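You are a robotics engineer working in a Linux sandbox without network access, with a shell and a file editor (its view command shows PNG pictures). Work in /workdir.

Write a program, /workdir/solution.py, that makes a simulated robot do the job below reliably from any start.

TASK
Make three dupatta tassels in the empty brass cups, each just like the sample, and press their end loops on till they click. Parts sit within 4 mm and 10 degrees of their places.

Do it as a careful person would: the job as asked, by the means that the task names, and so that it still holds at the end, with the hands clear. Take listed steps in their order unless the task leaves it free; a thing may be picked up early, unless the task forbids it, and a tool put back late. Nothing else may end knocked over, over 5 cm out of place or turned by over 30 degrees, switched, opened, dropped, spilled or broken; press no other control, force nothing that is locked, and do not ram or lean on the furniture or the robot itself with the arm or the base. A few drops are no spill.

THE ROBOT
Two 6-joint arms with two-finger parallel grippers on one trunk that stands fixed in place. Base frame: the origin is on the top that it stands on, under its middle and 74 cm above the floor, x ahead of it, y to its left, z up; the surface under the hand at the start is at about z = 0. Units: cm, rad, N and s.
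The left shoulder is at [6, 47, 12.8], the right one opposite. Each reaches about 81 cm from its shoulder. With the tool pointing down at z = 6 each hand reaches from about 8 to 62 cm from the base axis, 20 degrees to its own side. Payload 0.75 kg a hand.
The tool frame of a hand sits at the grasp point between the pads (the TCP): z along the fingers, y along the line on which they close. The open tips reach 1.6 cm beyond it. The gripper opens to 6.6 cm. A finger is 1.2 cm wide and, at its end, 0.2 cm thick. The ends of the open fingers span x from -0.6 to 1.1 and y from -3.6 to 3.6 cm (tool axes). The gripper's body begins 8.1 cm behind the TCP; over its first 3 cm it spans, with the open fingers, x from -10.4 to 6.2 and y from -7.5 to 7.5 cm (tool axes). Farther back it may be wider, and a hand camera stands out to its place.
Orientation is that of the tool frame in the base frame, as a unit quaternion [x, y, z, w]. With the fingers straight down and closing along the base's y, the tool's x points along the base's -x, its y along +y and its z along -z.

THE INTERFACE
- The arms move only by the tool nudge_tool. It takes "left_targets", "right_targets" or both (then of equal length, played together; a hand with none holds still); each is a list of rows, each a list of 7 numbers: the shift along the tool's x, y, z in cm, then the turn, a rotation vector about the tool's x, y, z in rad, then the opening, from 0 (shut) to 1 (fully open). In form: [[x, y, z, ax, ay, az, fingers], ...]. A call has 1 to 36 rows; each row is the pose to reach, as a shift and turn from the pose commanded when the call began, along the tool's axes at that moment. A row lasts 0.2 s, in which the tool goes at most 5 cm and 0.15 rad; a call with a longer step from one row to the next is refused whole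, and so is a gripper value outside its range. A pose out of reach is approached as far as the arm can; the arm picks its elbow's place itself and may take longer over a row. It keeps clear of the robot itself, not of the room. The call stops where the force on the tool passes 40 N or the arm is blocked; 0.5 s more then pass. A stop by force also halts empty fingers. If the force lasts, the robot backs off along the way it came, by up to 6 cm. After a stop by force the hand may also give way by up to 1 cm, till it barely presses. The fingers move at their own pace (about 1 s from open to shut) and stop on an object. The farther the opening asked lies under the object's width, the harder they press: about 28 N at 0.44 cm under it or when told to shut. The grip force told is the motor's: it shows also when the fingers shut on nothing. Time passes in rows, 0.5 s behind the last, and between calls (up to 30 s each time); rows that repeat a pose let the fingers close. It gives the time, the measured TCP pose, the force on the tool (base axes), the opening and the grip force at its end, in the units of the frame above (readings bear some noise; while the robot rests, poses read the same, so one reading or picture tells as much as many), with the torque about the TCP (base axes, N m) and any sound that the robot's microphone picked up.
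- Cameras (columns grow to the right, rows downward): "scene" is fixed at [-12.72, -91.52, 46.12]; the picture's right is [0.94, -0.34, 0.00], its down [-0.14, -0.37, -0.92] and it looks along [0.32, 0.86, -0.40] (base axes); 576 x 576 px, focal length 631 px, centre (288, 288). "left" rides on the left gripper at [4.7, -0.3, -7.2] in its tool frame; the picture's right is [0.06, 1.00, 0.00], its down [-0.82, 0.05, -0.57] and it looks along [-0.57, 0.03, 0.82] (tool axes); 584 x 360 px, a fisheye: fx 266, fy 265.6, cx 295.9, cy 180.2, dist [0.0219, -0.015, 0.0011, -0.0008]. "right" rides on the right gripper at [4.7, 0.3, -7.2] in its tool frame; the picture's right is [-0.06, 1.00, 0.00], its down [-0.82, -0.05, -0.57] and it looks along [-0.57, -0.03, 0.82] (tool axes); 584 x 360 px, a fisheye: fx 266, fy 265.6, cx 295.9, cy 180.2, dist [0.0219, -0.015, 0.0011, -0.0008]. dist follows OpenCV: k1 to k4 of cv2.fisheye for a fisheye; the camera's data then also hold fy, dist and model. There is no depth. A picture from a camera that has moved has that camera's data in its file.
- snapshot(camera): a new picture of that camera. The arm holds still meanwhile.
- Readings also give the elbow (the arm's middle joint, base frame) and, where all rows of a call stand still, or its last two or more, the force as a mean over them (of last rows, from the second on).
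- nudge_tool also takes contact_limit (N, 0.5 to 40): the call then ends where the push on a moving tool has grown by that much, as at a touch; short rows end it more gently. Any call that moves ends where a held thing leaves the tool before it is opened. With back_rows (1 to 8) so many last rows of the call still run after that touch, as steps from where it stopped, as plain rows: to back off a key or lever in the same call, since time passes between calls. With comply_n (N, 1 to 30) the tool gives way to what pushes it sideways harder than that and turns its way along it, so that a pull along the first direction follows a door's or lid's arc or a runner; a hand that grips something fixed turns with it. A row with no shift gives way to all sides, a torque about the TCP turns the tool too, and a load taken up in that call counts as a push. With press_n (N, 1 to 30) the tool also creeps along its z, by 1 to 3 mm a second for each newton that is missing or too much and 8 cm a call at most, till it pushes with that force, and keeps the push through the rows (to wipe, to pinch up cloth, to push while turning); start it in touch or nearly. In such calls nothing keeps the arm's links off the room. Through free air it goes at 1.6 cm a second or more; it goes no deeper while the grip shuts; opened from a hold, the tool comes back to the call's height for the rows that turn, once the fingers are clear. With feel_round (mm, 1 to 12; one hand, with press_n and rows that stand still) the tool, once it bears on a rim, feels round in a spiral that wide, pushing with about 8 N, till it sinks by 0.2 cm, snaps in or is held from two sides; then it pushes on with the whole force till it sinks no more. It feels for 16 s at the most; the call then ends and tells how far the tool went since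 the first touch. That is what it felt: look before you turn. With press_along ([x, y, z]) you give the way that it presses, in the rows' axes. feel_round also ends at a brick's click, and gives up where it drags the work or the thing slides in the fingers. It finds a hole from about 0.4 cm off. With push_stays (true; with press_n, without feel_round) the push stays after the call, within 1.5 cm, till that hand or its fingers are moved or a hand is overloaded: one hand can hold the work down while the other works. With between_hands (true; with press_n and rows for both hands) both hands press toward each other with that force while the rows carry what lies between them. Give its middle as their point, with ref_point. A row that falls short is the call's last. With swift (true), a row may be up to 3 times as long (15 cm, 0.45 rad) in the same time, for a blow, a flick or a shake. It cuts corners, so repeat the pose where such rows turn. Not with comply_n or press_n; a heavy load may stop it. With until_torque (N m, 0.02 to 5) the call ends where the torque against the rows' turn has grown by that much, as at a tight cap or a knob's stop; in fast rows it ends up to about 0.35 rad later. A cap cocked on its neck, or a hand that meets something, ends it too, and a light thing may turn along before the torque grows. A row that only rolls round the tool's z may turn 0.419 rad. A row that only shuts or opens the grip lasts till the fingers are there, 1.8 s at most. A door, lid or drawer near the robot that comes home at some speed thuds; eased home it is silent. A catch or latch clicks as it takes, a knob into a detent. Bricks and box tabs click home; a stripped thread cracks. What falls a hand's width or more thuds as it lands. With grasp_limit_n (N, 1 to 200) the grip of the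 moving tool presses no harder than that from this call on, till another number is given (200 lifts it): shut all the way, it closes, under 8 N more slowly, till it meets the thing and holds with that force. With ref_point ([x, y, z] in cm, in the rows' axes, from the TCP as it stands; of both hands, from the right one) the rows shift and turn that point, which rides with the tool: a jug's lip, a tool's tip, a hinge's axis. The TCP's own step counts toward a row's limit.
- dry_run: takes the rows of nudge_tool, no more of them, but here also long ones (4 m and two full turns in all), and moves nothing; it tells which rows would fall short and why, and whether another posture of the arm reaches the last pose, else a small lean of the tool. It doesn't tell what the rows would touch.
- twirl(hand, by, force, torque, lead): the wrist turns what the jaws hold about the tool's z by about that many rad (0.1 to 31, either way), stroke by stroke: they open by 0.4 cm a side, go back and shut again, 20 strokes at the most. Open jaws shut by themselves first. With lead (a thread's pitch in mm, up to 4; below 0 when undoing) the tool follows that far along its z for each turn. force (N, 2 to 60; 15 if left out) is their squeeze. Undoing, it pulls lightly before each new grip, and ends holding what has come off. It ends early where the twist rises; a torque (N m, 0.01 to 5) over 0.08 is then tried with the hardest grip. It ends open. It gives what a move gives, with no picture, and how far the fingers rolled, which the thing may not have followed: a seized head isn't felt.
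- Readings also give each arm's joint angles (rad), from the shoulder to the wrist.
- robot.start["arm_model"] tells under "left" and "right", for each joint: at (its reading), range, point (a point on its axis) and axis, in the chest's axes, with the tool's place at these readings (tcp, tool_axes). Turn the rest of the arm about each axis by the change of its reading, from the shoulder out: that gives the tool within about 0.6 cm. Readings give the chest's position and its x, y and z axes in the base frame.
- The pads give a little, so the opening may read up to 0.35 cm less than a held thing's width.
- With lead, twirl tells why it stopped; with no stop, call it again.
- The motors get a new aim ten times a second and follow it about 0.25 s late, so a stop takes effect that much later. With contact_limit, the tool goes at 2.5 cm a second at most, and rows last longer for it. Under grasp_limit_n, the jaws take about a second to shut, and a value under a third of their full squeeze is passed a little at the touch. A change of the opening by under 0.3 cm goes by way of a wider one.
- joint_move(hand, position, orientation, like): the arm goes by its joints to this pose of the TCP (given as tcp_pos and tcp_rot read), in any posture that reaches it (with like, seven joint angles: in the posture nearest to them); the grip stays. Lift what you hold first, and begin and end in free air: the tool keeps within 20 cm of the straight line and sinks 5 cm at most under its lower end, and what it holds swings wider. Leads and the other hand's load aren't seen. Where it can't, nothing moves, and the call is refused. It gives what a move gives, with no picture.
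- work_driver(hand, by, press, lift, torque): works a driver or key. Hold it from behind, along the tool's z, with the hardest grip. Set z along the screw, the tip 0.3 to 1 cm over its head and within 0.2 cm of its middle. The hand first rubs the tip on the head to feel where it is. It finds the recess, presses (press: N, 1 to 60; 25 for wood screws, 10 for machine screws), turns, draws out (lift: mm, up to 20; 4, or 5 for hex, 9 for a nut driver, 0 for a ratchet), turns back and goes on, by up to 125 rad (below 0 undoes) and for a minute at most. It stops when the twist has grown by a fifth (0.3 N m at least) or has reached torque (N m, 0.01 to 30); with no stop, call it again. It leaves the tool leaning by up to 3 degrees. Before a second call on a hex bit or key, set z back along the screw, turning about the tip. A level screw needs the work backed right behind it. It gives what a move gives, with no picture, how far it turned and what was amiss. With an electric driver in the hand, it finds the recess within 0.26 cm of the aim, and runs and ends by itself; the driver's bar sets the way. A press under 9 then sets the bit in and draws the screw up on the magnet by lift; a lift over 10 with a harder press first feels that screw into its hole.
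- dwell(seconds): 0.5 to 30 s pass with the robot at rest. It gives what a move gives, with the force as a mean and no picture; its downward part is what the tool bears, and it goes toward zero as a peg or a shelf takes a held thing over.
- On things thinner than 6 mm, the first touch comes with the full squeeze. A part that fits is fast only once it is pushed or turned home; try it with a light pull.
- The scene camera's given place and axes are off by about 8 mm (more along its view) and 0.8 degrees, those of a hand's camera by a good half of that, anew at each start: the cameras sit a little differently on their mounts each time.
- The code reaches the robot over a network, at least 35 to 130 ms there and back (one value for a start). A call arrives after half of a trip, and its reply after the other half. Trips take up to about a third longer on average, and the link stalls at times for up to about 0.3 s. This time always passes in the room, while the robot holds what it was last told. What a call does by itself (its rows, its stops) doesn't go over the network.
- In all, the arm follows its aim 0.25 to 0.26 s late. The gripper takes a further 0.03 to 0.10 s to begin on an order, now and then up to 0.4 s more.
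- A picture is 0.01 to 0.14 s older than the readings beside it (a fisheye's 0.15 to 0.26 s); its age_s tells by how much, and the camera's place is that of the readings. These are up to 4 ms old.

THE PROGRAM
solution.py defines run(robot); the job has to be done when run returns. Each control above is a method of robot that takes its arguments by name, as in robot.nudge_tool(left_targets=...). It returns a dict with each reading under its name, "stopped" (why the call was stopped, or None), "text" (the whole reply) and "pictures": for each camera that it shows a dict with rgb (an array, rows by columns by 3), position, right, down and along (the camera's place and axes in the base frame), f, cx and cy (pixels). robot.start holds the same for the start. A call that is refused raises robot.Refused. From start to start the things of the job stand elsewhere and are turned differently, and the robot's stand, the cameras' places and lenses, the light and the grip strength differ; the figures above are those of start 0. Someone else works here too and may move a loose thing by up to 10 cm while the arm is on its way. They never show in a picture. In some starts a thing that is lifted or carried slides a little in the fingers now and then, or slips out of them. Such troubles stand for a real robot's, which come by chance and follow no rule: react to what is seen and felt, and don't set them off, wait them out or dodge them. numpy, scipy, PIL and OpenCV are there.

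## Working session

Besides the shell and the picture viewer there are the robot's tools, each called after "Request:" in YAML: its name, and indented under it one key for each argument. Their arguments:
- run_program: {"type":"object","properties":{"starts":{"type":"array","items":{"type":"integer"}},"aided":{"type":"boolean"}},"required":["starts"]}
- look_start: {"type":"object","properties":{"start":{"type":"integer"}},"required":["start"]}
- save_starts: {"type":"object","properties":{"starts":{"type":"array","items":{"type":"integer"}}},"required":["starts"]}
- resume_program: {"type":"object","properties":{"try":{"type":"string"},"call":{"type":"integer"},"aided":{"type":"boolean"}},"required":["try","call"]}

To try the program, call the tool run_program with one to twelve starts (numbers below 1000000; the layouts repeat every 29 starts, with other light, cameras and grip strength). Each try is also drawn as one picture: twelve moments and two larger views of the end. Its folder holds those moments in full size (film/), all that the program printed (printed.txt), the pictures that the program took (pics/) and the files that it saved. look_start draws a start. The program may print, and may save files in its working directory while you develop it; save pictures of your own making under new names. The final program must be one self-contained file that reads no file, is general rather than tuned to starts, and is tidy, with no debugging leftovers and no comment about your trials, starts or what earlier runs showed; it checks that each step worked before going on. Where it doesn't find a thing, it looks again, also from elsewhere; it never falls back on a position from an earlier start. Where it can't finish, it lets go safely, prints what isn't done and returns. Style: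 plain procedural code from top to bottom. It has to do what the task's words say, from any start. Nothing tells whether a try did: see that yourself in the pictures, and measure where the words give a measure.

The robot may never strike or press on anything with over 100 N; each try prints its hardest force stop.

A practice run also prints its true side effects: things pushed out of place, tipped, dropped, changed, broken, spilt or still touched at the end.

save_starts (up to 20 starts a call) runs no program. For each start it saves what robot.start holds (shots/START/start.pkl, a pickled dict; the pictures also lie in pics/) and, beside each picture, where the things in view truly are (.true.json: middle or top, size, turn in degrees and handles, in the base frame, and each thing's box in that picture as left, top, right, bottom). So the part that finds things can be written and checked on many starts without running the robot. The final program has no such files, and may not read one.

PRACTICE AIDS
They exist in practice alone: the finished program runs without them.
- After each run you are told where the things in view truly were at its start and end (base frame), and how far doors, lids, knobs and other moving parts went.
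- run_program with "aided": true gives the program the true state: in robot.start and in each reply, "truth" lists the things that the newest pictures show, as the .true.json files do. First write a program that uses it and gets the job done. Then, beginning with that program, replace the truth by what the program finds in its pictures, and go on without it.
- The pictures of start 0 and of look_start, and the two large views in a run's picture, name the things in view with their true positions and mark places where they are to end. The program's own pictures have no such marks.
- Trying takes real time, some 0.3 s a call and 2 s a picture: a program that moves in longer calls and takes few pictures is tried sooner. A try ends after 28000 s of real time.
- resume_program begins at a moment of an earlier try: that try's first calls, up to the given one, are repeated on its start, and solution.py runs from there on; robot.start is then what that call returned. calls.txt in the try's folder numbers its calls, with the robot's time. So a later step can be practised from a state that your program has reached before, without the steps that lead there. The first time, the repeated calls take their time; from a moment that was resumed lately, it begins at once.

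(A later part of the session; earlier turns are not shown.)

```bash
cd /workdir; cat src/g_hands.py src/h_job.py
```

```text
# ---------------------------------------------------------------- handling

def sight_of(view, mark, reach=9):
    """Sight of a standing part near its mark, or None."""
    kind = mark["kind"]
    sight = fit_outline(view, kind, mark["foot"], reach=reach, hidden=2.2 if kind == "tassel" else -1)
    note("   sight", kind, sight and (round(sight["match"], 2), round(sight["shown"], 2), round(size_error(view, sight, mark["floor"]), 3), sight["tints"]))
    if sight and sight["match"] > 0.5 and abs(size_error(view, sight, mark["floor"])) < 0.08 and true_colour(sight):
        return sight
    return None


def true_colour(sight):
    red, blue, _ = sight["tints"]
    gold = blue < -0.15 and red < 0.45
    return {"tassel": red > 0.4, "bead": red < -0.3, "pearl": blue > -0.08 and abs(red) < 0.25}.get(sight["kind"], gold)


def locate(view, mark, reach=9):
    """Find a standing part near its mark and move the mark there. Gives the sight, or None."""
    sight = sight_of(view, mark, reach)
    if sight:
        foot = ground_at(view, sight, mark["floor"])
        note("  located", foot - mark["foot"], truth_miss(mark["kind"], foot))
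        mark["foot"] = foot
        if mark["kind"] == "loop":
            mark["ring"] = ring_heading(view, foot)
    return sight


def inspect(hand, mark):
    """Make sure that a part still stands at its mark."""
    view = snap(hand)
    sight = locate(view, mark)
    if not sight:
        mark["there"], WORLD["lost at"] = False, mark["foot"]
        raise Trouble(f"a {mark['kind']} is not where it was")
    return view, sight


def load_foot(hand):
    return tool_point(hand, ARM[hand]["load"]["foot"])


def check_load(hand, view):
    """Measure how the load sits in the fingers now."""
    load, (eye, mount) = ARM[hand]["load"], ARM[hand]["mount"]
    kind, lift = load["kind"], middle_of(load["kind"])
    if ARM[hand]["width"] < 0.5:
        raise Trouble(f"the {kind} has slipped out of the fingers")
    sight = fit_outline(view, kind, view["tcp"] + view["tool"] @ load["foot"], view["tool"] @ load["axis"], reach=10,
                        lean=0.1 if kind == "tassel" else 1e-4)
    if not sight or sight["match"] < 0.35:
        note("  load not seen", sight and sight["match"], truth_load(hand))
        return
    middle, axis = load["foot"] + lift * load["axis"], mount @ sight["axis"]
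    by_size = eye + mount @ sight["middle"] * load["scale"]
    new = by_size if kind == "tassel" else eye + unit(by_size - eye) * length(middle - eye)
    note("  load", new - middle, "by size", by_size - middle, "lean", np.degrees(axis - load["axis"]), "match", round(sight["match"], 2), "width", ARM[hand]["width"], truth_load(hand))
    if length(axis - load["axis"]) > 0.035:
        load["axis"] = axis
    load["foot"] = new - lift * load["axis"]


def approach(hand, mark, tilt, heading):
    """Bring the open hand to where its camera shows a part from near by."""
    ARM[hand]["grip"] = opening(mark["kind"]) / FULL_OPENING
    travel(hand, *stand_off(*carrying(held(mark["kind"], tilt), mark["foot"], heading)))
    inspect(hand, mark)


def pick(hand, mark, tilt, heading):
    """Take a part from where it stands and lift it."""
    arm, kind = ARM[hand], mark["kind"]
    load = held(kind, tilt)
    approach(hand, mark, tilt, heading)
    slide(hand, *carrying(load, mark["foot"] + min(TALL[kind], 2.3) * UP, heading), pace=2.0)
    inspect(hand, mark)
    position, axes = carrying(load, mark["foot"], heading)
    slide(hand, position + 0.5 * UP, axes, settle=1)
    sink(hand, load["foot"], mark["foot"], axes, within=0.1)
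    centre(hand, load["foot"], mark["foot"], axes, within=0.15)
    view, sight = inspect(hand, mark)
    reply = grip(hand, 0)
    position, axes = pose(hand)
    note("  gripped", arm["width"], reply[hand + "_finger_force"], "off", axes.T @ (mark["foot"] - position) - load["foot"], "moved", position - view["tcp"])
    if abs(arm["width"] - HOLD[kind][2]) > 0.4:
        grip(hand, opening(kind))
        raise Trouble(f"the fingers did not close on the {kind}")
    load["scale"] = np.exp(size_error(view, sight, mark["floor"]))
    load["foot"], load["axis"] = view["tool"].T @ (mark["foot"] - view["tcp"]), axes.T @ UP
    load["foot"][1] = -HOLD[kind][0] * load["axis"][1]
    load["from"], load["heading"], load["ring"] = mark["foot"], heading, mark.get("ring", 0) - heading
    arm["load"], mark["there"] = load, False
    truth_grasp(hand)
    slide(hand, position + 3.5 * UP, axes, pace=1.5)
    check_load(hand, snap(hand))


def release(hand):
    """Open the fingers and draw back."""
    arm = ARM[hand]
    grip(hand, opening(arm["load"]["kind"]))
    arm["load"] = None
    slide(hand, *stand_off(*pose(hand)), pace=2.0)


def bring(hand, foot, heading, pace=1.2):
    """Move the upright load in a straight line till its foot is at a place."""
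    slide(hand, *carrying(ARM[hand]["load"], foot, heading), pace=pace)


def lower(hand, foot, heading, step=0.3, within=0.08):
    """Lower the upright load to a place by feel. Gives False if something holds it up."""
    load = ARM[hand]["load"]
    return sink(hand, load["foot"], foot, carrying(load, foot, heading)[1], step, within)


def hover(hand, foot, heading):
    """Bring the load from above to exactly a place."""
    load = ARM[hand]["load"]
    bring(hand, foot + 0.7 * UP, heading)
    lower(hand, foot, heading, within=0.15)
    centre(hand, load["foot"], foot, carrying(load, foot, heading)[1])
    note("  hover", load_foot(hand) - foot, truth_load(hand))


def put_down(hand, foot, heading):
    """Stand the load on the table."""
    load = ARM[hand]["load"]
    travel(hand, *carrying(load, foot + 3.5 * UP, heading))
    check_load(hand, snap(hand))
    if load["kind"] == "tassel":
        hover(hand, foot + 2.4 * UP, heading)
    bring(hand, foot + 0.6 * UP, heading)
    lower(hand, foot, heading)
    release(hand)
    inspect(hand, new_mark(load["kind"], foot, foot[2]))


def nudges(heading):
    """Changes of aim for one attempt after another. A camera judges least well along its view."""
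    return [a * level(heading) + b * level(heading + np.pi / 2)
            for a, b in ((0, 0), (0, 0), (-0.2, 0), (0.2, 0), (-0.4, 0), (0.4, 0), (0, 0.2), (0, -0.2))]


def seat_tassel(hand, stack, heading):
    """Stand the held tassel in a cup."""
    foot, rim = stack["cup"]["foot"], (CUP_RIM - CUP_FLOOR) * UP
    travel(hand, *carrying(ARM[hand]["load"], foot + rise_over("tassel") * UP, heading))
    for nudge in nudges(heading):
        view = snap(hand)
        check_load(hand, view)
        sight = fit_rim(view, foot)
        note("  rim", sight and (ground_at(view, sight, CUP_FLOOR) - foot, sight["match"]))
        aim = (ground_at(view, sight, CUP_FLOOR) if sight else foot) + nudge
        hover(hand, aim + rim + 0.3 * UP, heading)
        if lower(hand, aim + rim - 0.8 * UP, heading):
            bring(hand, aim + 0.5 * UP, heading, pace=0.6)
            lower(hand, aim, heading)
            note("  seated", load_foot(hand) - aim, truth_load(hand))
            if load_foot(hand)[2] < CUP_FLOOR + 0.6:
                break
        note("  MISSED", load_foot(hand) - aim, truth_load(hand))
        bring(hand, foot + rise_over("tassel") * UP, heading)
    else:
        raise Trouble("the tassel does not go into its cup")
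    release(hand)
    mark = new_mark("tassel", foot, CUP_FLOOR)
    inspect(hand, mark)
    stack["parts"].append(mark)


def lean_of(view, stack):
    """Where the tip of a stack's pin must be by the parts on it, and how high they are as a share of it."""
    foot, mark = stack["cup"]["foot"], stack["parts"][:3][-1]
    share = (mark["floor"] + middle_of(mark["kind"]) * (1.4 if mark["kind"] == "tassel" else 1) - CUP_FLOOR) / PIN_TIP
    for shift in [0 * UP] + [0.6 * level(angle) for angle in np.arange(6) * np.pi / 3]:
        sight = sight_of(view, {**mark, "foot": mark["foot"] + shift})
        if sight:
            mark["foot"] = ground_at(view, sight, mark["floor"])
            return np.r_[(foot + (mark["foot"] - foot) / share)[:2], CUP_FLOOR + PIN_TIP], share
    return None, 0.0


def pin_tip(view, stack):
    """Where the tip of a stack's pin is, and where the parts on it suggest."""
    guess, share = lean_of(view, stack)
    start = stack["cup"]["foot"] + PIN_TIP * UP if guess is None else guess
    tip = find_tip(view, start, SEAT[LAYERS[len(stack["parts"])]])
    note("  tip", tip if tip is None else tip - stack["cup"]["foot"], "guess", start - stack["cup"]["foot"], round(share, 2), truth_tip(stack, start if tip is None else tip))
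    if tip is None:
        return start, guess
    along = unit((tip - view["eye"]) * [1, 1, 0])
    gap = (start - tip) @ along
    return tip + along * gap * (1.0 if abs(gap) > 0.45 else 0.5 * share), guess


def press(hand, foot, heading):
    """Push the held loop home, harder and harder, till it clicks."""
    arm = ARM[hand]
    goal = solve(hand, *carrying(arm["load"], foot, heading), arm["q"])
    _, _, axes, points = chain(hand, goal)
    torque = np.cross(axes, foot - points) @ -UP
    way = np.where(abs(torque) > 1, np.sign(torque), arm["way"])
    for force in (0, 3, 6, 9, 12, 16, 20):
        if "snap" not in arm["heard"]:
            reply = send(hand, [goal + lag(hand, goal, way) + force * torque / STIFFNESS] * 2)
            note("  press", force, load_foot(hand) - foot, reply[hand + "_force"], arm["width"], arm["heard"], truth_load(hand))
    send(hand, [arm["q"] + lag(hand, goal, 0 * way)] * 2)
    arm["wander"] = np.zeros(6)
    return "snap" in arm["heard"]


def enter(hand, stack, tip, guess, heading):
    """Lower the load over the tip of the pin. Gives True if it is on the pin, and a loop if it is fast."""
    arm = ARM[hand]
    arm["heard"], depth = "", 0.4 if arm["load"]["kind"] == "loop" else 0.9
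    hover(hand, tip + 0.3 * UP, heading)
    free = lower(hand, tip - depth * UP, heading, step=0.25)
    if "snap" in arm["heard"]:
        return True
    if not free and arm["load"]["kind"] != "loop":
        return False
    now, share = lean_of(snap(hand), stack)
    note("  entered", free, load_foot(hand) - tip, "pin moved", None if now is None or guess is None else now - guess, truth_load(hand))
    if guess is not None and (now is None or length(now - guess) > 0.55):
        return False
    return arm["load"]["kind"] != "loop" or press(hand, np.r_[tip[:2], SEAT["loop"]], heading)


def thread(hand, stack, heading):
    """Set the held part on a tassel's pin."""
    kind = ARM[hand]["load"]["kind"]
    seat = seat_of(stack, kind)
    above = seat + rise_over(kind) * UP + level(heading)
    travel(hand, *carrying(ARM[hand]["load"], above, heading))
    for nudge in nudges(heading):
        view = snap(hand)
        check_load(hand, view)
        tip, guess = pin_tip(view, stack)
        if enter(hand, stack, tip + nudge, guess, heading):
            break
        note("  MISSED", load_foot(hand) - tip, truth_load(hand))
        bring(hand, np.r_[load_foot(hand)[:2], tip[2] + 1.5], heading)
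        bring(hand, above, heading)
    else:
        raise Trouble(f"the {kind} does not go onto the pin")
    if kind != "loop":
        bring(hand, seat + 0.5 * UP, heading, pace=0.8)
        lower(hand, seat + 0.05 * UP, heading, within=0.15)
        note("  seated", load_foot(hand) - seat, truth_load(hand))
    place = np.r_[load_foot(hand)[:2], seat[2]]
    release(hand)
    mark = new_mark(kind, place, seat[2])
    if kind != "loop":
        inspect(hand, mark)
    else:
        locate(snap(hand), mark)
        note("  ring", np.degrees(mark.get("ring", 0) - WORLD["row"]), truth_near(kind, place))
    stack["parts"].append(mark)


# ---------------------------------------------------------------- the job

def loose(kind):
    placed = [id(part) for stack in STACKS for part in stack["parts"]]
    return [mark for mark in MARKS if mark["kind"] == kind and mark["there"] and id(mark) not in placed]


def seat_of(stack, kind):
    return np.r_[stack["cup"]["foot"][:2], SEAT[kind]]


def use(hand):
    """Send the other hand out of the way."""
    other = HANDS[hand == "left"]
    if length(pose(other)[0] - post(other, *HOME)[0]) > 3:
        travel(other, *post(other, *HOME))


def free_spots(extra):
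    """Open places on the table between the arms, the roomiest first."""
    spots = np.mgrid[12:50:3, -36:37:3, :1].reshape(3, -1).T + [0, 0, 0.0]
    things = np.vstack([obstacles(), *extra])
    low, high = gaps_to(things, spots + 0.5 * UP), gaps_to(things, spots + 9 * UP)
    merit = np.minimum(low, 5) + 0.5 * np.minimum(high, 12) - 0.12 * length(spots - [24, 0, 0])
    return [spots[k] for k in np.argsort(-merit) if low[k] > 3 and not on_tray(spots[k])][:25]


def relay(mark, gives, extra=()):
    """Move a part to an open place from which it can be set on."""
    kind, options = mark["kind"], []
    takes = best_stances(kind, mark["foot"], 3.5)
    for spot in free_spots(extra):
        there = best_stances(kind, spot, 3.5, extra)
        first, second = best_way(takes, there), best_way(there, gives)
        options.append((first[0] + second[0], first, spot, there))
        if first[1] > min(0.8, roomiest(takes) - 0.2) and second[1] > 0.8:
            break
    _, (_, room, hand, tilt), spot, there = max(options, key=lambda option: option[0])
    note("RELAY", kind, mark["foot"], "to", spot, hand, round(np.degrees(tilt)), "room", round(room, 1))
    use(hand)
    pick(hand, mark, tilt, takes[hand, tilt][2])
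    put_down(hand, spot, there[hand, tilt][2])
    MARKS[-1]["relayed"] = True


def clear_the_cups():
    """Move away the parts that the standing tassels would hem in."""
    tassels = [cylinders("tassel", stack["cup"]["foot"]) for stack in STACKS]
    for kind in LAYERS[1:]:
        for mark in loose(kind):
            if min(length(mark["foot"] - stack["cup"]["foot"]) for stack in STACKS) < 13:
                later, now = (roomiest(best_stances(kind, mark["foot"], 3.5, extra)) for extra in (tassels, ()))
                if later < min(0.6, now - 0.3):
                    relay(mark, best_stances(kind, seat_of(STACKS[1], kind), rise_over(kind)), tassels)


def roomiest(stances):
    return max((room for _, room, _ in stances.values()), default=-9)


def add_part(kind):
    """Bring one more part of a kind onto a stack that lacks it, or at least nearer to that."""
    stacks = [stack for stack in STACKS if len(stack["parts"]) == LAYERS.index(kind)]
    parts = loose(kind)
    if not parts:
        raise Trouble(f"no {kind} is to be seen")
    takes = [best_stances(kind, part["foot"], 3.5) for part in parts]
    gives = [best_stances(kind, seat_of(stack, kind), rise_over(kind)) for stack in stacks]
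    merits = np.array([[best_way(take, give)[0] for give in gives] for take in takes])
    pairs = list(zip(*linear_sum_assignment(-np.maximum(merits, -1))))
    if kind == "tassel":
        far = np.argmax([bearing("left", stack["cup"]["foot"])[1] for stack in stacks])
        pairs = [(part, far) for part in range(len(parts))]
    i, j = max(pairs, key=lambda pair: merits[pair])
    part, stack, take, give = parts[i], stacks[j], takes[i], gives[j]
    least = min(0.4, roomiest(take) - 0.3, roomiest(give) - 0.3)
    _, room, hand, tilt = best_way(take, give)
    if room < least:
        return relay(part, give)
    use(hand)
    if kind == "loop":
        if "ring" not in part:
            approach(hand, part, tilt, take[hand, tilt][2])
        turning = turning_stances(part, seat_of(stack, kind), WORLD["row"] - part["ring"], take.keys() & give.keys())
        if best_way(*turning)[1] >= least:
            take, give = turning
            _, room, hand, tilt = best_way(take, give)
            use(hand)
        elif not part.get("relayed"):
            return relay(part, give)
    note("MOVE", kind, part["foot"], "to", stack["cup"]["foot"], hand, round(np.degrees(tilt)), "rooms", round(take[hand, tilt][1], 1), round(give[hand, tilt][1], 1), "headings", np.degrees([take[hand, tilt][2], give[hand, tilt][2]]), WORLD["time"])
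    pick(hand, part, tilt, take[hand, tilt][2])
    heading = give[hand, tilt][2]
    if kind == "loop":
        heading += np.clip(wrap(2 * (WORLD["row"] - ARM[hand]["load"]["ring"] - heading)) / 2, -0.12, 0.12)
    (seat_tassel if kind == "tassel" else thread)(hand, stack, heading)


# ---------------------------------------------------------------- putting things right

def lacking(kind):
    """How many parts of a kind are neither on the stacks nor known to lie about."""
    return sum(len(stack["parts"]) <= LAYERS.index(kind) for stack in STACKS) - len(loose(kind))


def note_parts(view):
    """Put missing parts that a picture shows on the map."""
    for sight in spot_parts(view):
        kind, foot = sight["kind"], ground_at(view, sight, sight["floor"])
        if kind in LAYERS and lacking(kind) > 0 and length(foot - view["eye"]) < 45:
            things = obstacles()
            if (length(things[:, :2] - foot[:2]) - things[:, 2]).min() > 0.3:
                note("  found", kind, foot, truth_miss(kind, foot))
                new_mark(kind, foot, sight["floor"])


def overlook(place):
    """The hand and the lookout that show a place well."""
    hand = min(HANDS, key=lambda hand: abs(bearing(hand, place)[1] - 35))
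    direction, distance = bearing(hand, place)
    radius = np.clip(distance - 8, 21, 48)
    tilt = np.degrees(np.arctan2(distance - radius + 4.7, 33)) - 22
    return hand, (INWARD[hand] * np.degrees(direction), radius, 27, 0, np.clip(tilt, -28, 15))


def search():
    """Look for missing parts: first round the place where one was lost, then over the whole table."""
    near = [WORLD["lost at"] + shift for shift in [0 * UP] + [9 * level(k * np.pi / 2) for k in range(4)]]
    for hand, spot in [overlook(place) for place in near] + [(hand, spot) for hand in HANDS for spot in LOOKOUTS[hand]]:
        if any(lacking(kind) > 0 for kind in LAYERS) and solve(hand, *post(hand, *spot)) is not None:
            use(hand)
            travel(hand, *post(hand, *spot))
            note_parts(snap(hand))


def back_off(hand):
    """Draw a hand up and out of whatever it is in."""
    arm = ARM[hand]
    if arm["width"] < 0.5:
        arm["load"], WORLD["lost at"] = None, pose(hand)[0] * [1, 1, 0]
        grip(hand, 4.0)
    position, axes = pose(hand)
    height = CUP_FLOOR + PIN_TIP + 3.5 if arm["load"] else position[2] + 5
    for goal in raised(hand, arm["q"], min(height, position[2] + 9, 22)):
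        slide(hand, *chain(hand, goal)[:2])
    renew_order(hand)


def recover():
    """After a step that failed: free the hands, put back what they hold and find what is missing."""
    for hand in HANDS:
        if length(pose(hand)[0] - post(hand, *HOME)[0]) > 3:
            back_off(hand)
        load = ARM[hand]["load"]
        if load:
            put_down(hand, load["from"], load["heading"])
    ARM["left"]["grip"] = ARM["right"]["grip"] = 1.0
    search()


def work():
    """Build the stacks layer by layer, and put right what goes wrong on the way."""
    setbacks, shaken = 0, False
    for kind in LAYERS:
        while any(len(stack["parts"]) == LAYERS.index(kind) for stack in STACKS):
            try:
                if shaken or lacking(kind) > 0:
                    recover()
                    shaken = False
                if not any(stack["parts"] for stack in STACKS):
                    clear_the_cups()
                add_part(kind)
            except Trouble as trouble:
                setbacks, shaken = setbacks + 1, True
                note("TROUBLE", trouble, WORLD["time"])
                if setbacks > DEV_SETBACKS:
                    raise
```

```bash
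cd /workdir; cat dev/wrap.py dev/m2.py dev/e4.py tmp/ed.py tmp/off.py tmp/p2.py tmp/p3.py tmp/ds.py
```

```text
import pickle,contextlib,traceback,time,sys
CALLS=[];TRUTH={};ALL=[]
class Spy:
    def __init__(s,r): s.r=r;s.start=r.start;s.Refused=r.Refused
    def __getattr__(s,n):
        def call(**k):
            r=getattr(s.r,n)(**k)
            CALLS.append((n,k,{a:b for a,b in r.items() if a!='pictures'},{h:(ARM[h]['aim'].copy(),ARM[h]['errors'].copy()) for h in ARM}))
            if 'time_s' in r: WORLD['time']=r['time_s']
            if r.get('stopped'): print('STOPPED',len(CALLS),r['stopped'])
            if r.get('heard'): print('SOUND',len(CALLS),r['heard'])
            for t in r.get('truth',[]): TRUTH[t['name'],tuple(t['centre'])]=t
            if 'truth' in r: WORLD['truth']=r['truth']
            return r
        return call
_snap=snap
def snap(hand,*a,**k):
    v=_snap(hand,*a,**k);v['call']=len(CALLS);v['n']=len(ALL);v['tag']=WORLD.get('tag');ALL.append(v)
    if len(ALL)>27: ALL[-4].pop('rgb',None)
    return v
def dump():
    for v in ALL: v.pop('rgb',None)
    pickle.dump(dict(ARM=ARM,VIEWS=VIEWS,ALL=ALL,MARKS=MARKS,STACKS=STACKS,CALLS=CALLS,TRUTH=list(TRUTH.values()),WORLD={k:v for k,v in WORLD.items() if k not in('robot','colours','finger gap','shown','masked')}),open('state.pkl','wb'))
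def run(robot):
    np.set_printoptions(suppress=True,precision=2,linewidth=200,legacy='1.25')
    cv2.setNumThreads(0)
    with open('out.txt','w',buffering=1) as f, contextlib.redirect_stdout(f):
        try: main(Spy(robot))
        except Exception: traceback.print_exc(file=f)
        print('END t',WORLD.get('time'),'calls',len(CALLS),'pics',len(ALL),'cpu',round(time.process_time()))
        dump()
NAME={'bead':'large bead','pearl':'pearl bead','cap':'bell cap','loop':'end loop','spare':'spare bead','tassel':'silk tassel'}
def note(*a): print(*a) if a[0][0]==' ' or a[0]=='travel' else print(*a,'call',len(CALLS),'pic',len(ALL))
def truth_near(kind,p):
    T=[t for t in WORLD.get('truth',[]) if t['name']==NAME[kind]]
    return min(T,key=lambda t:length(np.array(t['centre'])-p)) if T else None
def truth_miss(kind,foot,axis=UP):
    t=truth_near(kind,foot+UP*TALL[kind]/2)
    return f"| T-e {np.array(t['centre'])-axis*TALL[kind]/2-foot} tilt {t['tilt']}" if t else ''
def truth_load(hand):
    L=ARM[hand]['load'];return truth_miss(L['kind'],load_foot(hand),pose(hand)[1]@L['axis'])
def truth_grasp(hand): note('  grasp',truth_load(hand))
def truth_tip(stack,tip):
    m=stack['parts'][-1];t=truth_near(m['kind'],m['foot']+UP*TALL[m['kind']]/2)
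    return f"| T-tip {(np.array(t['centre'])-tip)[:2]} tilt {t['tilt']}" if t else ''
DEV_SETBACKS=4
def main(robot):
    WORLD['robot']=robot
    for h in HANDS: load_arm(h,robot.start)
    survey()
    print([(m['kind'],m.get('count'),m['foot']) for m in MARKS if m['there']])
    work()
    for h in HANDS: travel(h,*post(h,*HOME))
    print('DONE')
def main(robot):
    WORLD['robot']=robot
    S=pickle.load(open('/workdir/runs/010_start15/state.pkl','rb'))
    ARM.update(S['ARM']);h='left';a=ARM[h]
    take_reading(h,S['CALLS'][198][2]);a['aim']=S['CALLS'][199][3][h][0];a['order']=chain(h,a['aim'],False)[:2];a['grip']=0.0;a['wander']*=0
    L=a['load']=held('cap',np.radians(18))
    def show(tag,r):
        T=[t for t in r['truth'] if t['name']=='bell cap' and t['centre'][2]>1.5]
        print(tag,r['time_s'],a['q'],'F',r['left_force'],'T-e',np.array(T[0]['centre'])-load_foot(h)-UP*.8 if T else None,T and T[0]['tilt'])
    def go(r,z,pace,az=41):
        q=solve(h,*post(h,az,r,z,0,18))
        show(f'go {r} {z} {pace}',drive(h,joint_path(h,[a['q'],q],pace),settle=0))
        for k in range(2): show('   still',send(h,[a['aim']]))

    def jq(sh,el,n):
        q=a['q'].copy();q[1]=sh;q[2]=el;q[4]=min(np.pi-.3-sh-el,1.6)
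        show(f'jq {sh} {el} {n}',drive(h,list(np.linspace(a['q'],q,n+1)[1:]),settle=0))
        r=send(h,[a['aim']]*8);show('      still',r)
    jq(.85,.4,15)
    for el in (.6,.4,.5,.7,.5,.6,.8,.6,.9,.7): jq(1.1-el*.6,el,2)
    jq(.6,.45,12)
    for el in (.8,.45,.8,.6): jq(.85-el*.6,el,3)
def sub(f,a,b,n=1):
    f='/workdir/'+f;s=open(f).read();assert s.count(a)>=1,(f,a);open(f,'w').write(s.replace(a,b) if n==0 else s.replace(a,b,n))
def between(f,a,b,new):
    f='/workdir/'+f;s=open(f).read();i=s.index(a);j=s.index(b,i) if b else len(s);open(f,'w').write(s[:i]+new+s[j:])
H,B,V,M,P,F,G,J,Z=['src/'+x+'.py' for x in 'a_head b_arm c_vision d_map e_plan f_survey g_hands h_job z_run'.split()]
from cv import load,pics,save,grid,pickle,sys
import time,glob
exec(''.join(open(f).read() for f in sorted(glob.glob('/workdir/src/[a-y]_*.py'))))
def truths(L):
    TT={}
    for tag,r in L:
        for t in r.get('truth',[]): TT[t['name'],tuple(t['centre'])]=t
    return list(TT.values())
NAME={'bead':'large bead','pearl':'pearl bead','cap':'bell cap','loop':'end loop','spare':'spare bead','tassel':'silk tassel'}
def replay(run):
    L=load(run);ARM.clear();VIEWS.clear();MARKS.clear();WORLD.clear()
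    for h in HANDS: load_arm(h,L[0][1])
    class Rb:
        def snapshot(s,camera): return {'pictures':{camera:s.c}}
    WORLD['robot']=rb=Rb()
    for c in pics(L):
        if c['name']=='scene' or c['tag'] in('fing','start'): continue
        take_reading(c['name'],c['read']);rb.c=c;snap(c['name'])
    return L
def show(view,scale=1):
    im=cv2.resize(view['rgb'],None,fx=scale,fy=scale,interpolation=cv2.INTER_CUBIC)
    for s in view['sights']:
        for p in s['pixels']: cv2.circle(im,tuple(np.round((p+.5)*scale-.5).astype(int)),0,(255,0,255) if 'mark' in s else (255,0,0),-1)
        cv2.putText(im,s['kind'][:2],tuple((s['pixels'].max(0)*scale).astype(int)),0,.4,(0,0,255))
    return im
import os
def calibrated(s,fresh=False):
    f=f'/workdir/tmp/cal{s}.pkl'
    if fresh or not os.path.exists(f):
        L=replay(f'006_start{s}');T=truths(L)
        for h in HANDS:
            V=[v for v in VIEWS if v['hand']==h]
            calibrate_mount(h,V);ARM[h]['table colour']=table_colour(V)
        for v in VIEWS: place_view(v);v['sights']=spot_parts(v)
        for gate in(4,3,2,1.2): gather(VIEWS,gate);adjust(3)
        for v in VIEWS: v['sights']=spot_parts(v)
        for gate in(1.2,.8): gather(VIEWS,gate);adjust(3)
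        pickle.dump((ARM,VIEWS,MARKS,T),open(f,'wb'))
    A,V,M,T=pickle.load(open(f,'rb'))
    ARM.clear();ARM.update(A);VIEWS[:]=V;MARKS[:]=M;WORLD.clear();fixup()
    for v in V:
        for s in v['sights']: s['lift']=middle_of(s['kind'])
    E=[]
    for m in MARKS:
        X=np.array([[*t['centre'][:2],t['foot_top_z'][0]] for t in T if t['name']==NAME[m['kind']]]);E.append(m['foot']-X[length(X-m['foot']).argmin()])
    return T,np.median(E,0)*[1,1,0]
def fixup():
    for a in ARM.values(): a['links']=length(np.diff(np.vstack([a['point'][[1,2,4]],a['tcp']]),axis=0))
def note(*a): pass
def truth_miss(*a): return ''
truth_load=truth_tip=truth_miss
def state(run):
    S=pickle.load(open(f'/workdir/runs/{run}/state.pkl','rb'))
    ARM.clear();ARM.update(S['ARM']);VIEWS[:]=S['VIEWS'];MARKS[:]=S['MARKS'];STACKS[:]=S.get('STACKS',[]);WORLD.clear();WORLD.update(S['WORLD'])
    fixup()
    F=[f for f in sorted(glob.glob(f'/workdir/runs/{run}/pics/*.png')) if not f.endswith('scene.png') and '/000_' not in f]
    S['files']=F
    return S
def rgb(S,v):
    if 'rgb' not in v: v['rgb']=np.ascontiguousarray(cv2.imread(S['files'][v['n']])[...,::-1])
    return v['rgb']
def side(S,v,foot,w,z0,z1,ppc,axis=UP):
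    """picture resampled on the upright plane through foot facing the camera"""
    a=unit(np.cross(foot-v['eye'],axis))
    u,z=np.meshgrid(np.arange(-w*ppc,w*ppc+.1)/ppc,np.arange(z1*ppc,z0*ppc-.1,-1)/ppc)
    p=pixels_of(v,foot+u[...,None]*a+z[...,None]*axis).astype(np.float32)
    return cv2.remap(rgb(S,v),p,None,cv2.INTER_CUBIC)
from off import *
run=sys.argv[1];S=state(run)
for k in range(int(sys.argv[2]),int(sys.argv[3])+1):
    n,kw,r,A=S['CALLS'][k-1]
    h='left' if 'left_targets' in kw or kw.get('camera')=='left' or kw.get('hand')=='left' else 'right'
    rows=kw.get(h+'_targets',[])
    print(k,n,h,len(rows),np.round(rows[-1],2) if rows else '','t',r.get('time_s'),r.get(h+'_tcp_pos'),'F',r.get(h+'_force'),'w',r.get(h+'_grip_width'),r.get(h+'_finger_force'),r.get('heard',''),r.get('stopped') or '')
    if h+'_tcp_pos' in r: last=r[h+'_tcp_pos']
    if len(sys.argv)>4:
        for t in r.get('truth',[]):
            if length(np.array(t['centre'][:2])-last[:2])<float(sys.argv[4]) and n=='snapshot': print('     ',t['name'],t['centre'],t['tilt'],t['yaw'])
from off import *
run=sys.argv[1];S=state(run)
ims=[rgb(S,S['ALL'][int(n)]) for n in sys.argv[2:]]
save('/workdir/tmp/a.png',grid(ims,2 if len(ims)<7 else 3))
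# dataset of close views of parts with truth: list of (run, view, kind, foot, tilt, held)
from off import *
def dataset(runs,kinds,far=22):
    out=[]
    for run in runs:
        S=state(run);tc={h:ARM[h]['table colour'] for h in HANDS}
        T0=[t for c in S['CALLS'][:50] for t in c[2].get('truth',[])]
        P=[];G=[]
        for m in S['MARKS']:
            if 'count' in m:
                X=np.array([t['centre'][:2] for t in T0 if t['name']==NAME[m['kind']]]+[[99,99]]);d=X-m['foot'][:2];k=length(d).argmin()
                if length(d[k])<2.2: P.append(m['foot'][:2]);G.append(d[k])
        P=np.c_[P,np.ones(len(P))];A=np.linalg.lstsq(P,np.array(G),rcond=None)[0]
        for v in S['ALL'][23:]:
            for t in S['CALLS'][v['call']-1][2].get('truth',[]):
                kind={b:a for a,b in NAME.items()}.get(t['name'])
                if kind in kinds:
                    c=np.array(t['centre']);c[:2]-=np.r_[c[:2],1]@A
                    if length(c-v['eye'])<far and in_sight(v,pixels_of(v,c),20) and not behind_fingers({**v,'rgb':np.zeros((360,584,3))},pixels_of(v,c)[None],0)[0] if (rgb(S,v) is not None) else 0:
                        held_=length(c-v['tcp'])<(6 if kind=='tassel' else 2) and v['width']<HOLD[kind][2]+.3
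                        out.append(dict(run=run,view=v,kind=kind,foot=c-UP*TALL[kind]/2,tilt=t['tilt'],yaw=t['yaw'],held=held_,arm={h:dict(ARM[h]) for h in HANDS}))
            if not any(o['view'] is v for o in out): v.pop('rgb',None)
    return out
def use_(d): ARM.update(d['arm']);return d['view']
def crop(v,c,r,out=200,pts=(),gain=1.3):
    p=pixels_of(v,c);s=out/(2*r*266/length(c-v['eye']))
    M=np.array([[s,0,out/2-s*p[0]],[0,s,out/2-s*p[1]]])
    im=cv2.warpAffine(np.clip(v['rgb']*gain,0,255).astype(np.uint8),M,(out,out),flags=cv2.INTER_CUBIC)
    for P,col in pts:
        for q in np.reshape(P,(-1,2)): cv2.circle(im,tuple(np.round(q*s+M[:,2]).astype(int).tolist()),1,col,-1)
    return im
if __name__=='__main__':
    D=dataset([f'010_start{s}' for s in (0,2,5,7,15,22)],('pearl','bead','cap','loop'),16)
    from collections import Counter
    print(Counter((d['kind'],d['held']) for d in D))
    for k in('pearl','bead','cap','loop'): pickle.dump([d for d in D if d['kind']==k],open(f'/workdir/tmp/ds_{k}.pkl','wb'))
```

```bash
cd /workdir; cat tmp/q4.py; echo ------; cat tmp/q5.py; echo ------; cat tmp/q6.py; echo -----; cat tmp/q8.py; echo ----; cat tmp/t6.py; echo ---; cat tmp/cv.py | head -50; ls runs; df -h /workdir | tail -1
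```

```text
from ds import *
def directions(count):
    k=np.arange(count)+.5;z=1-2*k/count
    return np.c_[np.sqrt(1-z*z)*np.cos(2.39996*k),np.sqrt(1-z*z)*np.sin(2.39996*k),z]
def circles(middle,axes,radius,height,count=12):
    u=unit(np.cross(axes,middle+1e-3));w=np.cross(axes,u);a=np.arange(count)[:,None]*2*np.pi/count
    return middle+height*axes[:,None]+radius*(np.cos(a)*u[:,None]+np.sin(a)*w[:,None])
def find_hole(view,sight,depth,mode):
    middle,top=sight['middle'],sight['lift']
    axes=directions(12000);axes=axes[-unit(middle+top*axes)[:,0]*axes[:,0]-unit(middle+top*axes)[:,1]*axes[:,1]-unit(middle+top*axes)[:,2]*axes[:,2]>.3]
    im=np.log(cv2.GaussianBlur(colours(view)[...,1],(0,0),.6)+.05)
    ring=lambda r,h:sample(im,project(view['lens'],circles(middle,axes,r,h)))
    inner=np.hstack([ring(.06,top-depth),ring(.15,top-depth)]).mean(1)
    outer=np.sort(ring(.45,top),1)
    if mode==0: sc=outer.mean(1)-inner
    if mode==1: sc=outer[:,:6].mean(1)-inner
    if mode==2: sc=outer[:,:3].mean(1)-inner
    if mode==3: sc=outer[:,:6].mean(1)-inner+.5*(outer[:,:6].mean(1)-ring(.28,top-.06).mean(1))
    k=sc.argmax();w=np.maximum(sc-sc[k]+.15*abs(sc[k])+.01,0)*(axes@axes[k]>.97)
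    return unit(w@axes),sc[k]
for kind in('bead','pearl'):
    D=pickle.load(open(f'/workdir/tmp/ds_{kind}.pkl','rb'));D=[d for d in D if (d['held'] and d['foot'][2]>1.5 and not 9<d['foot'][2]<14) or d['foot'][2]<1];S=[fit_outline(use_(d),kind,d['foot'],reach=14) for d in D]
    for depth,mode in((.15,0),(.15,1),(.15,2),(.15,3),(.1,1),(.2,1)):
        R=[];ims=[]
        for d,s in zip(D,S):
            v=use_(d)
            if not s or s['match']<.6: continue
            a,sc=find_hole(v,s,depth,mode);A=v['axes']@a
            R.append([np.degrees(np.arccos(A[2]))-d['tilt'],np.degrees(A@unit((d['foot']-v['eye'])*[1,1,0])) if d['tilt']<3 else 0,sc,d['held'],np.degrees(np.arccos(-unit(s['middle'])@(UP@v['axes'])))])
            if (depth,mode)==(.15,1): ims.append(crop(v,d['foot']+UP*s['lift'],1.6,130,[(project(v['lens'],circles(s['middle'],a[None],.36,s['lift'])),(255,0,255))]))
        R=np.array(R);Hh=R[:,3]>0
        print(kind,depth,mode,len(R),'held',np.percentile(abs(R[Hh,0]),[50,90,100]),'free',np.percentile(abs(R[~Hh,0]),[50,90,100]),'bias',np.median(R[:,1]).round(1),'score',np.percentile(R[:,2],[0,10,50]),'view angle',np.percentile(R[:,4],[0,50,100]))
        if ims: globals()['I'+kind]=[ims[k] for k in np.argsort(-abs(R[:,0]))[:20]]
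save('/workdir/tmp/a.png',grid(Ibead+Ipearl,10))
------
from ds import *
exec(open('/workdir/tmp/q4.py').read().split('for kind in')[0].split('\n',1)[1])
rng=np.random.default_rng(0)
kind='cap'
D=pickle.load(open(f'/workdir/tmp/ds_{kind}.pkl','rb'));D=[d for d in D if d['held'] and d['foot'][2]>1.5 and not 8<d['foot'][2]<14.5]
for lean in(.1,.3):
  R=[];ims=[]
  for d in D:
    v=use_(d)
    for k in range(3):
        a0=turn(level(rng.uniform(0,7))*.4*(k>0))@UP
        s=fit_outline(v,kind,d['foot']+.8*(UP-a0),a0,reach=12,lean=lean)
        s=s and fit_outline(v,kind,v['eye']+v['axes']@(s['middle']-s['lift']*s['axis']),v['axes']@s['axis'],reach=3,lean=lean)
        if not s: continue
        A=v['axes']@s['axis'];a,sc=find_hole(v,s,.15,1);B=v['axes']@a
        R.append([k,np.degrees(np.arccos(A[2]))-d['tilt'],np.degrees(A@unit((d['foot']-v['eye'])*[1,1,0])),s['match'],np.degrees(np.arccos(B[2]))-d['tilt'],sc])
        ims.append(crop(v,d['foot']+UP*s['lift'],1.8,130,[(s['pixels'],(255,0,255)),(project(v['lens'],circles(s['middle'],a[None],.36,s['lift'])),(0,0,255))]))
  R=np.array(R)
  for k in(R[:,0]==0,R[:,0]>0): print(lean,k.sum(),'err',np.percentile(abs(R[k,1]),[50,90,100]),'bias',np.median(R[k,2]),'match',np.percentile(R[k,3],[0,10,50]),'hole',np.percentile(abs(R[k,4]),[50,90,100]),np.percentile(R[k,5],[0,10,50]))
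save('/workdir/tmp/a.png',grid([ims[k] for k in np.argsort(-abs(R[:,1]))[:20]],10))
------
from ds import *
exec(open('/workdir/tmp/q4.py').read().split('for kind in')[0].split('\n',1)[1])
def find_ring(view,sight,axes,steps=30):
    middle=sight['middle'];scale=view['lens']['f']/length(middle)
    gold=cv2.GaussianBlur(np.clip(-2.5*tints(colours(view))[1],0,1),(0,0),.06*scale)-.5
    cv2.fillConvexPoly(gold,np.round(sight['pixels']).astype(np.int32),0)
    u=unit(np.cross(axes,middle+1e-3));w=np.cross(axes,u);t=np.arange(steps)[:,None,None]*np.pi/steps
    across=np.cos(t)*u+np.sin(t)*w
    a=np.arange(25)[:,None]*np.pi/12
    ring=project(view['lens'],middle+(RING_HEIGHT-sight['lift']+RING_RADIUS*np.cos(a))*axes[:,None]+RING_RADIUS*np.sin(a)*across[:,:,None])
    sc=(sample(gold,ring[:,:,1:])*(length(np.diff(ring,axis=2))/scale+.05)).sum(2)
    i,j=np.unravel_index(sc.argmax(),sc.shape)
    return axes[j],across[i,j],sc[i,j],ring[i,j]
kind='loop';rng=np.random.default_rng(0)
D=pickle.load(open(f'/workdir/tmp/ds_{kind}.pkl','rb'));R=[];ims=[]
for d in D:
    v=use_(d);up=UP@v['axes']
    if d['foot'][2]>13.5 and not d['held']: continue
    for k in range(2):
        a0=turn(level(rng.uniform(0,7))*.35*(k>0))@UP
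        s=fit_outline(v,kind,d['foot']+.65*(UP-a0),a0,reach=12)
        if not s or s['match']<.4: continue
        ax=directions(5000);t0=time.process_time()
        for it in range(2):
            a,c,sc,ring=find_ring(v,s,ax[ax@(a0@v['axes'])>.82])
            s=fit_outline(v,kind,v['eye']+v['axes']@(s['middle']-s['lift']*a),v['axes']@a,reach=4) or s
        A=v['axes']@a;C=v['axes']@c
        C0=v['axes']@find_ring(v,s,up[None],90)[1]
        e=lambda h:np.degrees(wrap(2*(h-np.radians(d['yaw'])))/2)
        R.append([k,np.degrees(np.arccos(A[2]))-d['tilt'],np.degrees(A@unit((d['foot']-v['eye'])*[1,1,0])),s['match'],e(np.arctan2(C[1],C[0])),e(np.arctan2(C0[1],C0[0])),e(ring_heading(v,ground_at(v,s,d['foot'][2]))),sc,d['held'],time.process_time()-t0])
        ims.append(crop(v,d['foot']+UP*1.3,1.8,130,[(s['pixels'],(255,0,255)),(ring,(0,0,255))]))
R=np.array(R)
for h in(0,1):
  for k in((R[:,0]==0)&(R[:,8]==h),(R[:,0]>0)&(R[:,8]==h)): print(h,k.sum(),'err',np.percentile(abs(R[k,1]),[50,90,100]),'bias',np.median(R[k,2]).round(1),'match',np.percentile(R[k,3],[0,10,50]),'yaw',*[np.percentile(abs(R[k,j]),[50,90,100]) for j in(4,5,6)],'sc',np.percentile(R[k,7],[0,10,50]),R[k,9].mean().round(2))
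save('/workdir/tmp/a.png',grid([ims[k] for k in np.argsort(-abs(R[:,1]))[:30]],10))
-----
from off import *
ims=[]
for run in sys.argv[1:]:
    S=state(run);V=S['ALL'][:23]
    for v in V: rgb(S,v);place_view(v)
    im=np.clip(mosaic(V,1.0)*170,0,255).astype(np.uint8).copy()
    for top,col in((1.3,(255,0,0)),(2.8,(0,0,255)),(9.5,(0,255,0))):
        d=WORLD['clutter'][top];im[(d>0)&(d<.3)]=col
    for f in WORLD['fixtures']: cv2.circle(im,np.round((np.array(f[:2])-TABLE[0])*CELLS).astype(int)[::-1].tolist(),int(f[2]*CELLS),(255,255,0),1)
    ims.append(im[::-1,::-1])
save('/workdir/tmp/a.png',grid(ims,3))
----
# dry test of planning on a logged survey with an ideal robot
exec(open('off.py').read())
import traceback
exec(open('/workdir/dev/wrap.py').read().split("NAME={")[0].split('class Spy')[0]);CALLS=[];ALL=[]
def note(*a):
    if a[0]!='travel' or a[3]<.8: print(*a)
for s in sys.argv[1:]:
    T,g=calibrated(s);STACKS.clear();WORLD['time']=0;print('=====',s)
    src=open('/workdir/src/f_survey.py').read();body=src[src.index('    cups, red = find_cups'):]
    gather(VIEWS,.8);exec('def rest():\n'+body);rest()
    def drive(hand,goals,**k): ARM[hand]['q']=goals[-1];WORLD['time']+=.2*len(goals)
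    def pick(hand,mark,tilt,heading):
        load=held(mark['kind'],tilt);ARM[hand]['width']=opening(mark['kind'])
        travel(hand,*stand_off(*carrying(load,mark['foot'],heading)));mark['there']=False
        ARM[hand]['q']=solve(hand,*carrying(load,mark['foot']+3.5*UP,heading));ARM[hand]['load']=load;load['ring']=mark.get('ring',0)-heading;ARM[hand]['width']=HOLD[mark['kind']][2]
    def put(hand,foot,rise,heading):
        load=ARM[hand]['load'];travel(hand,*carrying(load,foot+rise*UP,heading))
        ARM[hand]['q']=solve(hand,*stand_off(*carrying(load,foot,heading)));ARM[hand]['load']=None;return new_mark(load['kind'],foot,foot[2])
    def approach(hand,mark,tilt,heading): mark['ring']=np.radians(min([t for t in T if t['name']=='end loop'],key=lambda t:length(np.array(t['centre'])-mark['foot']))['yaw'])
    def put_down(hand,foot,heading): put(hand,foot,3.5,heading)
    def thread(hand,stack,heading): k=ARM[hand]['load']['kind'];stack['parts'].append(put(hand,seat_of(stack,k),rise_over(k),heading))
    seat_tassel=thread
    for h in HANDS: ARM[h].update(q=solve(h,*post(h,*HOME)),load=None)
    t=time.time()
    try:
        clear_the_cups()
        for kind in LAYERS:
            for i in range(7):
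                if any(len(s['parts'])==LAYERS.index(kind) for s in STACKS): add_part(kind)
    except Exception: traceback.print_exc(limit=-2)
    print('cpu',time.time()-t)
---
import pickle,numpy as np,cv2,sys
from scipy.optimize import least_squares
from scipy.spatial.transform import Rotation as Rot
from scipy import ndimage as ndi
np.set_printoptions(suppress=True,precision=2,linewidth=200)
def proj(c,X):
    r=np.hypot(X[...,0],X[...,1])+1e-12; th=np.arctan2(r,X[...,2]); k=c['dist']
    td=th*(1+k[0]*th**2+k[1]*th**4+k[2]*th**6+k[3]*th**8)
    return np.stack([c['cx']+c['f']*td*X[...,0]/r,c['cy']+c['fy']*td*X[...,1]/r],-1)
def ray(c,U):
    x=(U[...,0]-c['cx'])/c['f'];y=(U[...,1]-c['cy'])/c['fy'];td=np.hypot(x,y)+1e-12;th=td.copy();k=c['dist']
    for _ in range(6): th=td/(1+k[0]*th**2+k[1]*th**4+k[2]*th**6+k[3]*th**8)
    return np.stack([np.sin(th)*x/td,np.sin(th)*y/td,np.cos(th)],-1)
def RC(c): return Rot.from_matrix(np.array([c['right'],c['down'],c['along']]).T).as_matrix()
def samp(img,U):
    return cv2.remap(img,U[...,0].astype(np.float32),U[...,1].astype(np.float32),cv2.INTER_CUBIC,borderMode=cv2.BORDER_REPLICATE)
def circ(c,img,d,a):
    # refine direction d, angular radius a
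    for it in range(3):
        e1=np.cross(d,[0,1,0]);e1/=np.linalg.norm(e1);e2=np.cross(d,e1)
        ph=np.linspace(0,2*np.pi,40,endpoint=False)[:,None]; w=max(0.35*a/(it+1),3/266); rr=a+np.linspace(-w,w,31)[None]
        D=d+np.tan(rr)[...,None]*(np.cos(ph)[...,None]*e1+np.sin(ph)[...,None]*e2)
        P=samp(img,proj(c,D))
        P=np.log(P+10); P=np.concatenate([P-P.mean(-1,keepdims=True),0.35*P.mean(-1,keepdims=True)],-1)
        g=np.linalg.norm(ndi.gaussian_filter1d(P,1.5,axis=1,order=1),axis=-1)
        k=g[:,2:-2].argmax(1)+2; r=rr[0][k]; x=np.tan(r)*np.cos(ph[:,0]);y=np.tan(r)*np.sin(ph[:,0])
        s=least_squares(lambda v:(np.hypot(x-v[0],y-v[1])-v[2])*266,[0,0,a],loss='cauchy',f_scale=0.5)
        d=d+s.x[0]*e1+s.x[1]*e2;d/=np.linalg.norm(d);a=np.arctan(s.x[2])
    return d,a,np.mean(abs(s.fun)<0.8)
def blobs(c):
    img=c['rgb'].astype(np.float32); hsv=cv2.cvtColor(cv2.GaussianBlur(c['rgb'],(0,0),0.8),cv2.COLOR_RGB2HSV).astype(int)
    H,S,V=hsv[...,0]*2,hsv[...,1],hsv[...,2]
    out=[]
    for n,m in dict(teal=(H>140)&(H<200)&(S>90)&(V>40),white=(S<65)&(V>135),pink=((H>325)|(H<5))&(S>60)&(S<170)&(V>110),yel=(H>35)&(H<58)&(S>165)&(V>140)).items():
        m=ndi.binary_fill_holes(ndi.binary_opening(m)); lab,k=ndi.label(m)
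        for i in range(1,k+1):
            y,x=np.nonzero(lab==i)
            if len(x)<25 or len(x)>4000 or y.min()<2: continue
            U=np.stack([x,y],-1).astype(float);D=ray(c,U);d=D.mean(0);d/=np.linalg.norm(d)
            a=np.sqrt(2*np.mean(np.sum((D-d)**2,1)))
            d2,a2,q=circ(c,img,d,a)
            if q>0.6 and abs(a2/a-1)<0.4: out.append((n,d2,a2,q))
    return out
def load(run):
    L=pickle.load(open(f'/workdir/runs/{run}/log.pkl','rb'))
    for t,r in L:
        for n,c in r.get('pictures',{}).items():
            if c['rgb'].ndim<3: c['rgb']=cv2.imdecode(c['rgb'],1)
    return L
def pics(L):
004_start4
005_start10
005_start4
006_start0
006_start11
006_start15
006_start2
006_start22
006_start5
006_start6
006_start7
007_start2
007_start22
008_start15
008_start22
009_start22
010_start0
010_start15
010_start2
010_start22
010_start5
010_start7
011_start0
012_start15
013_start15
014_start15
015_start15
/dev/vda        252G  2.3G   79G   3% /
```

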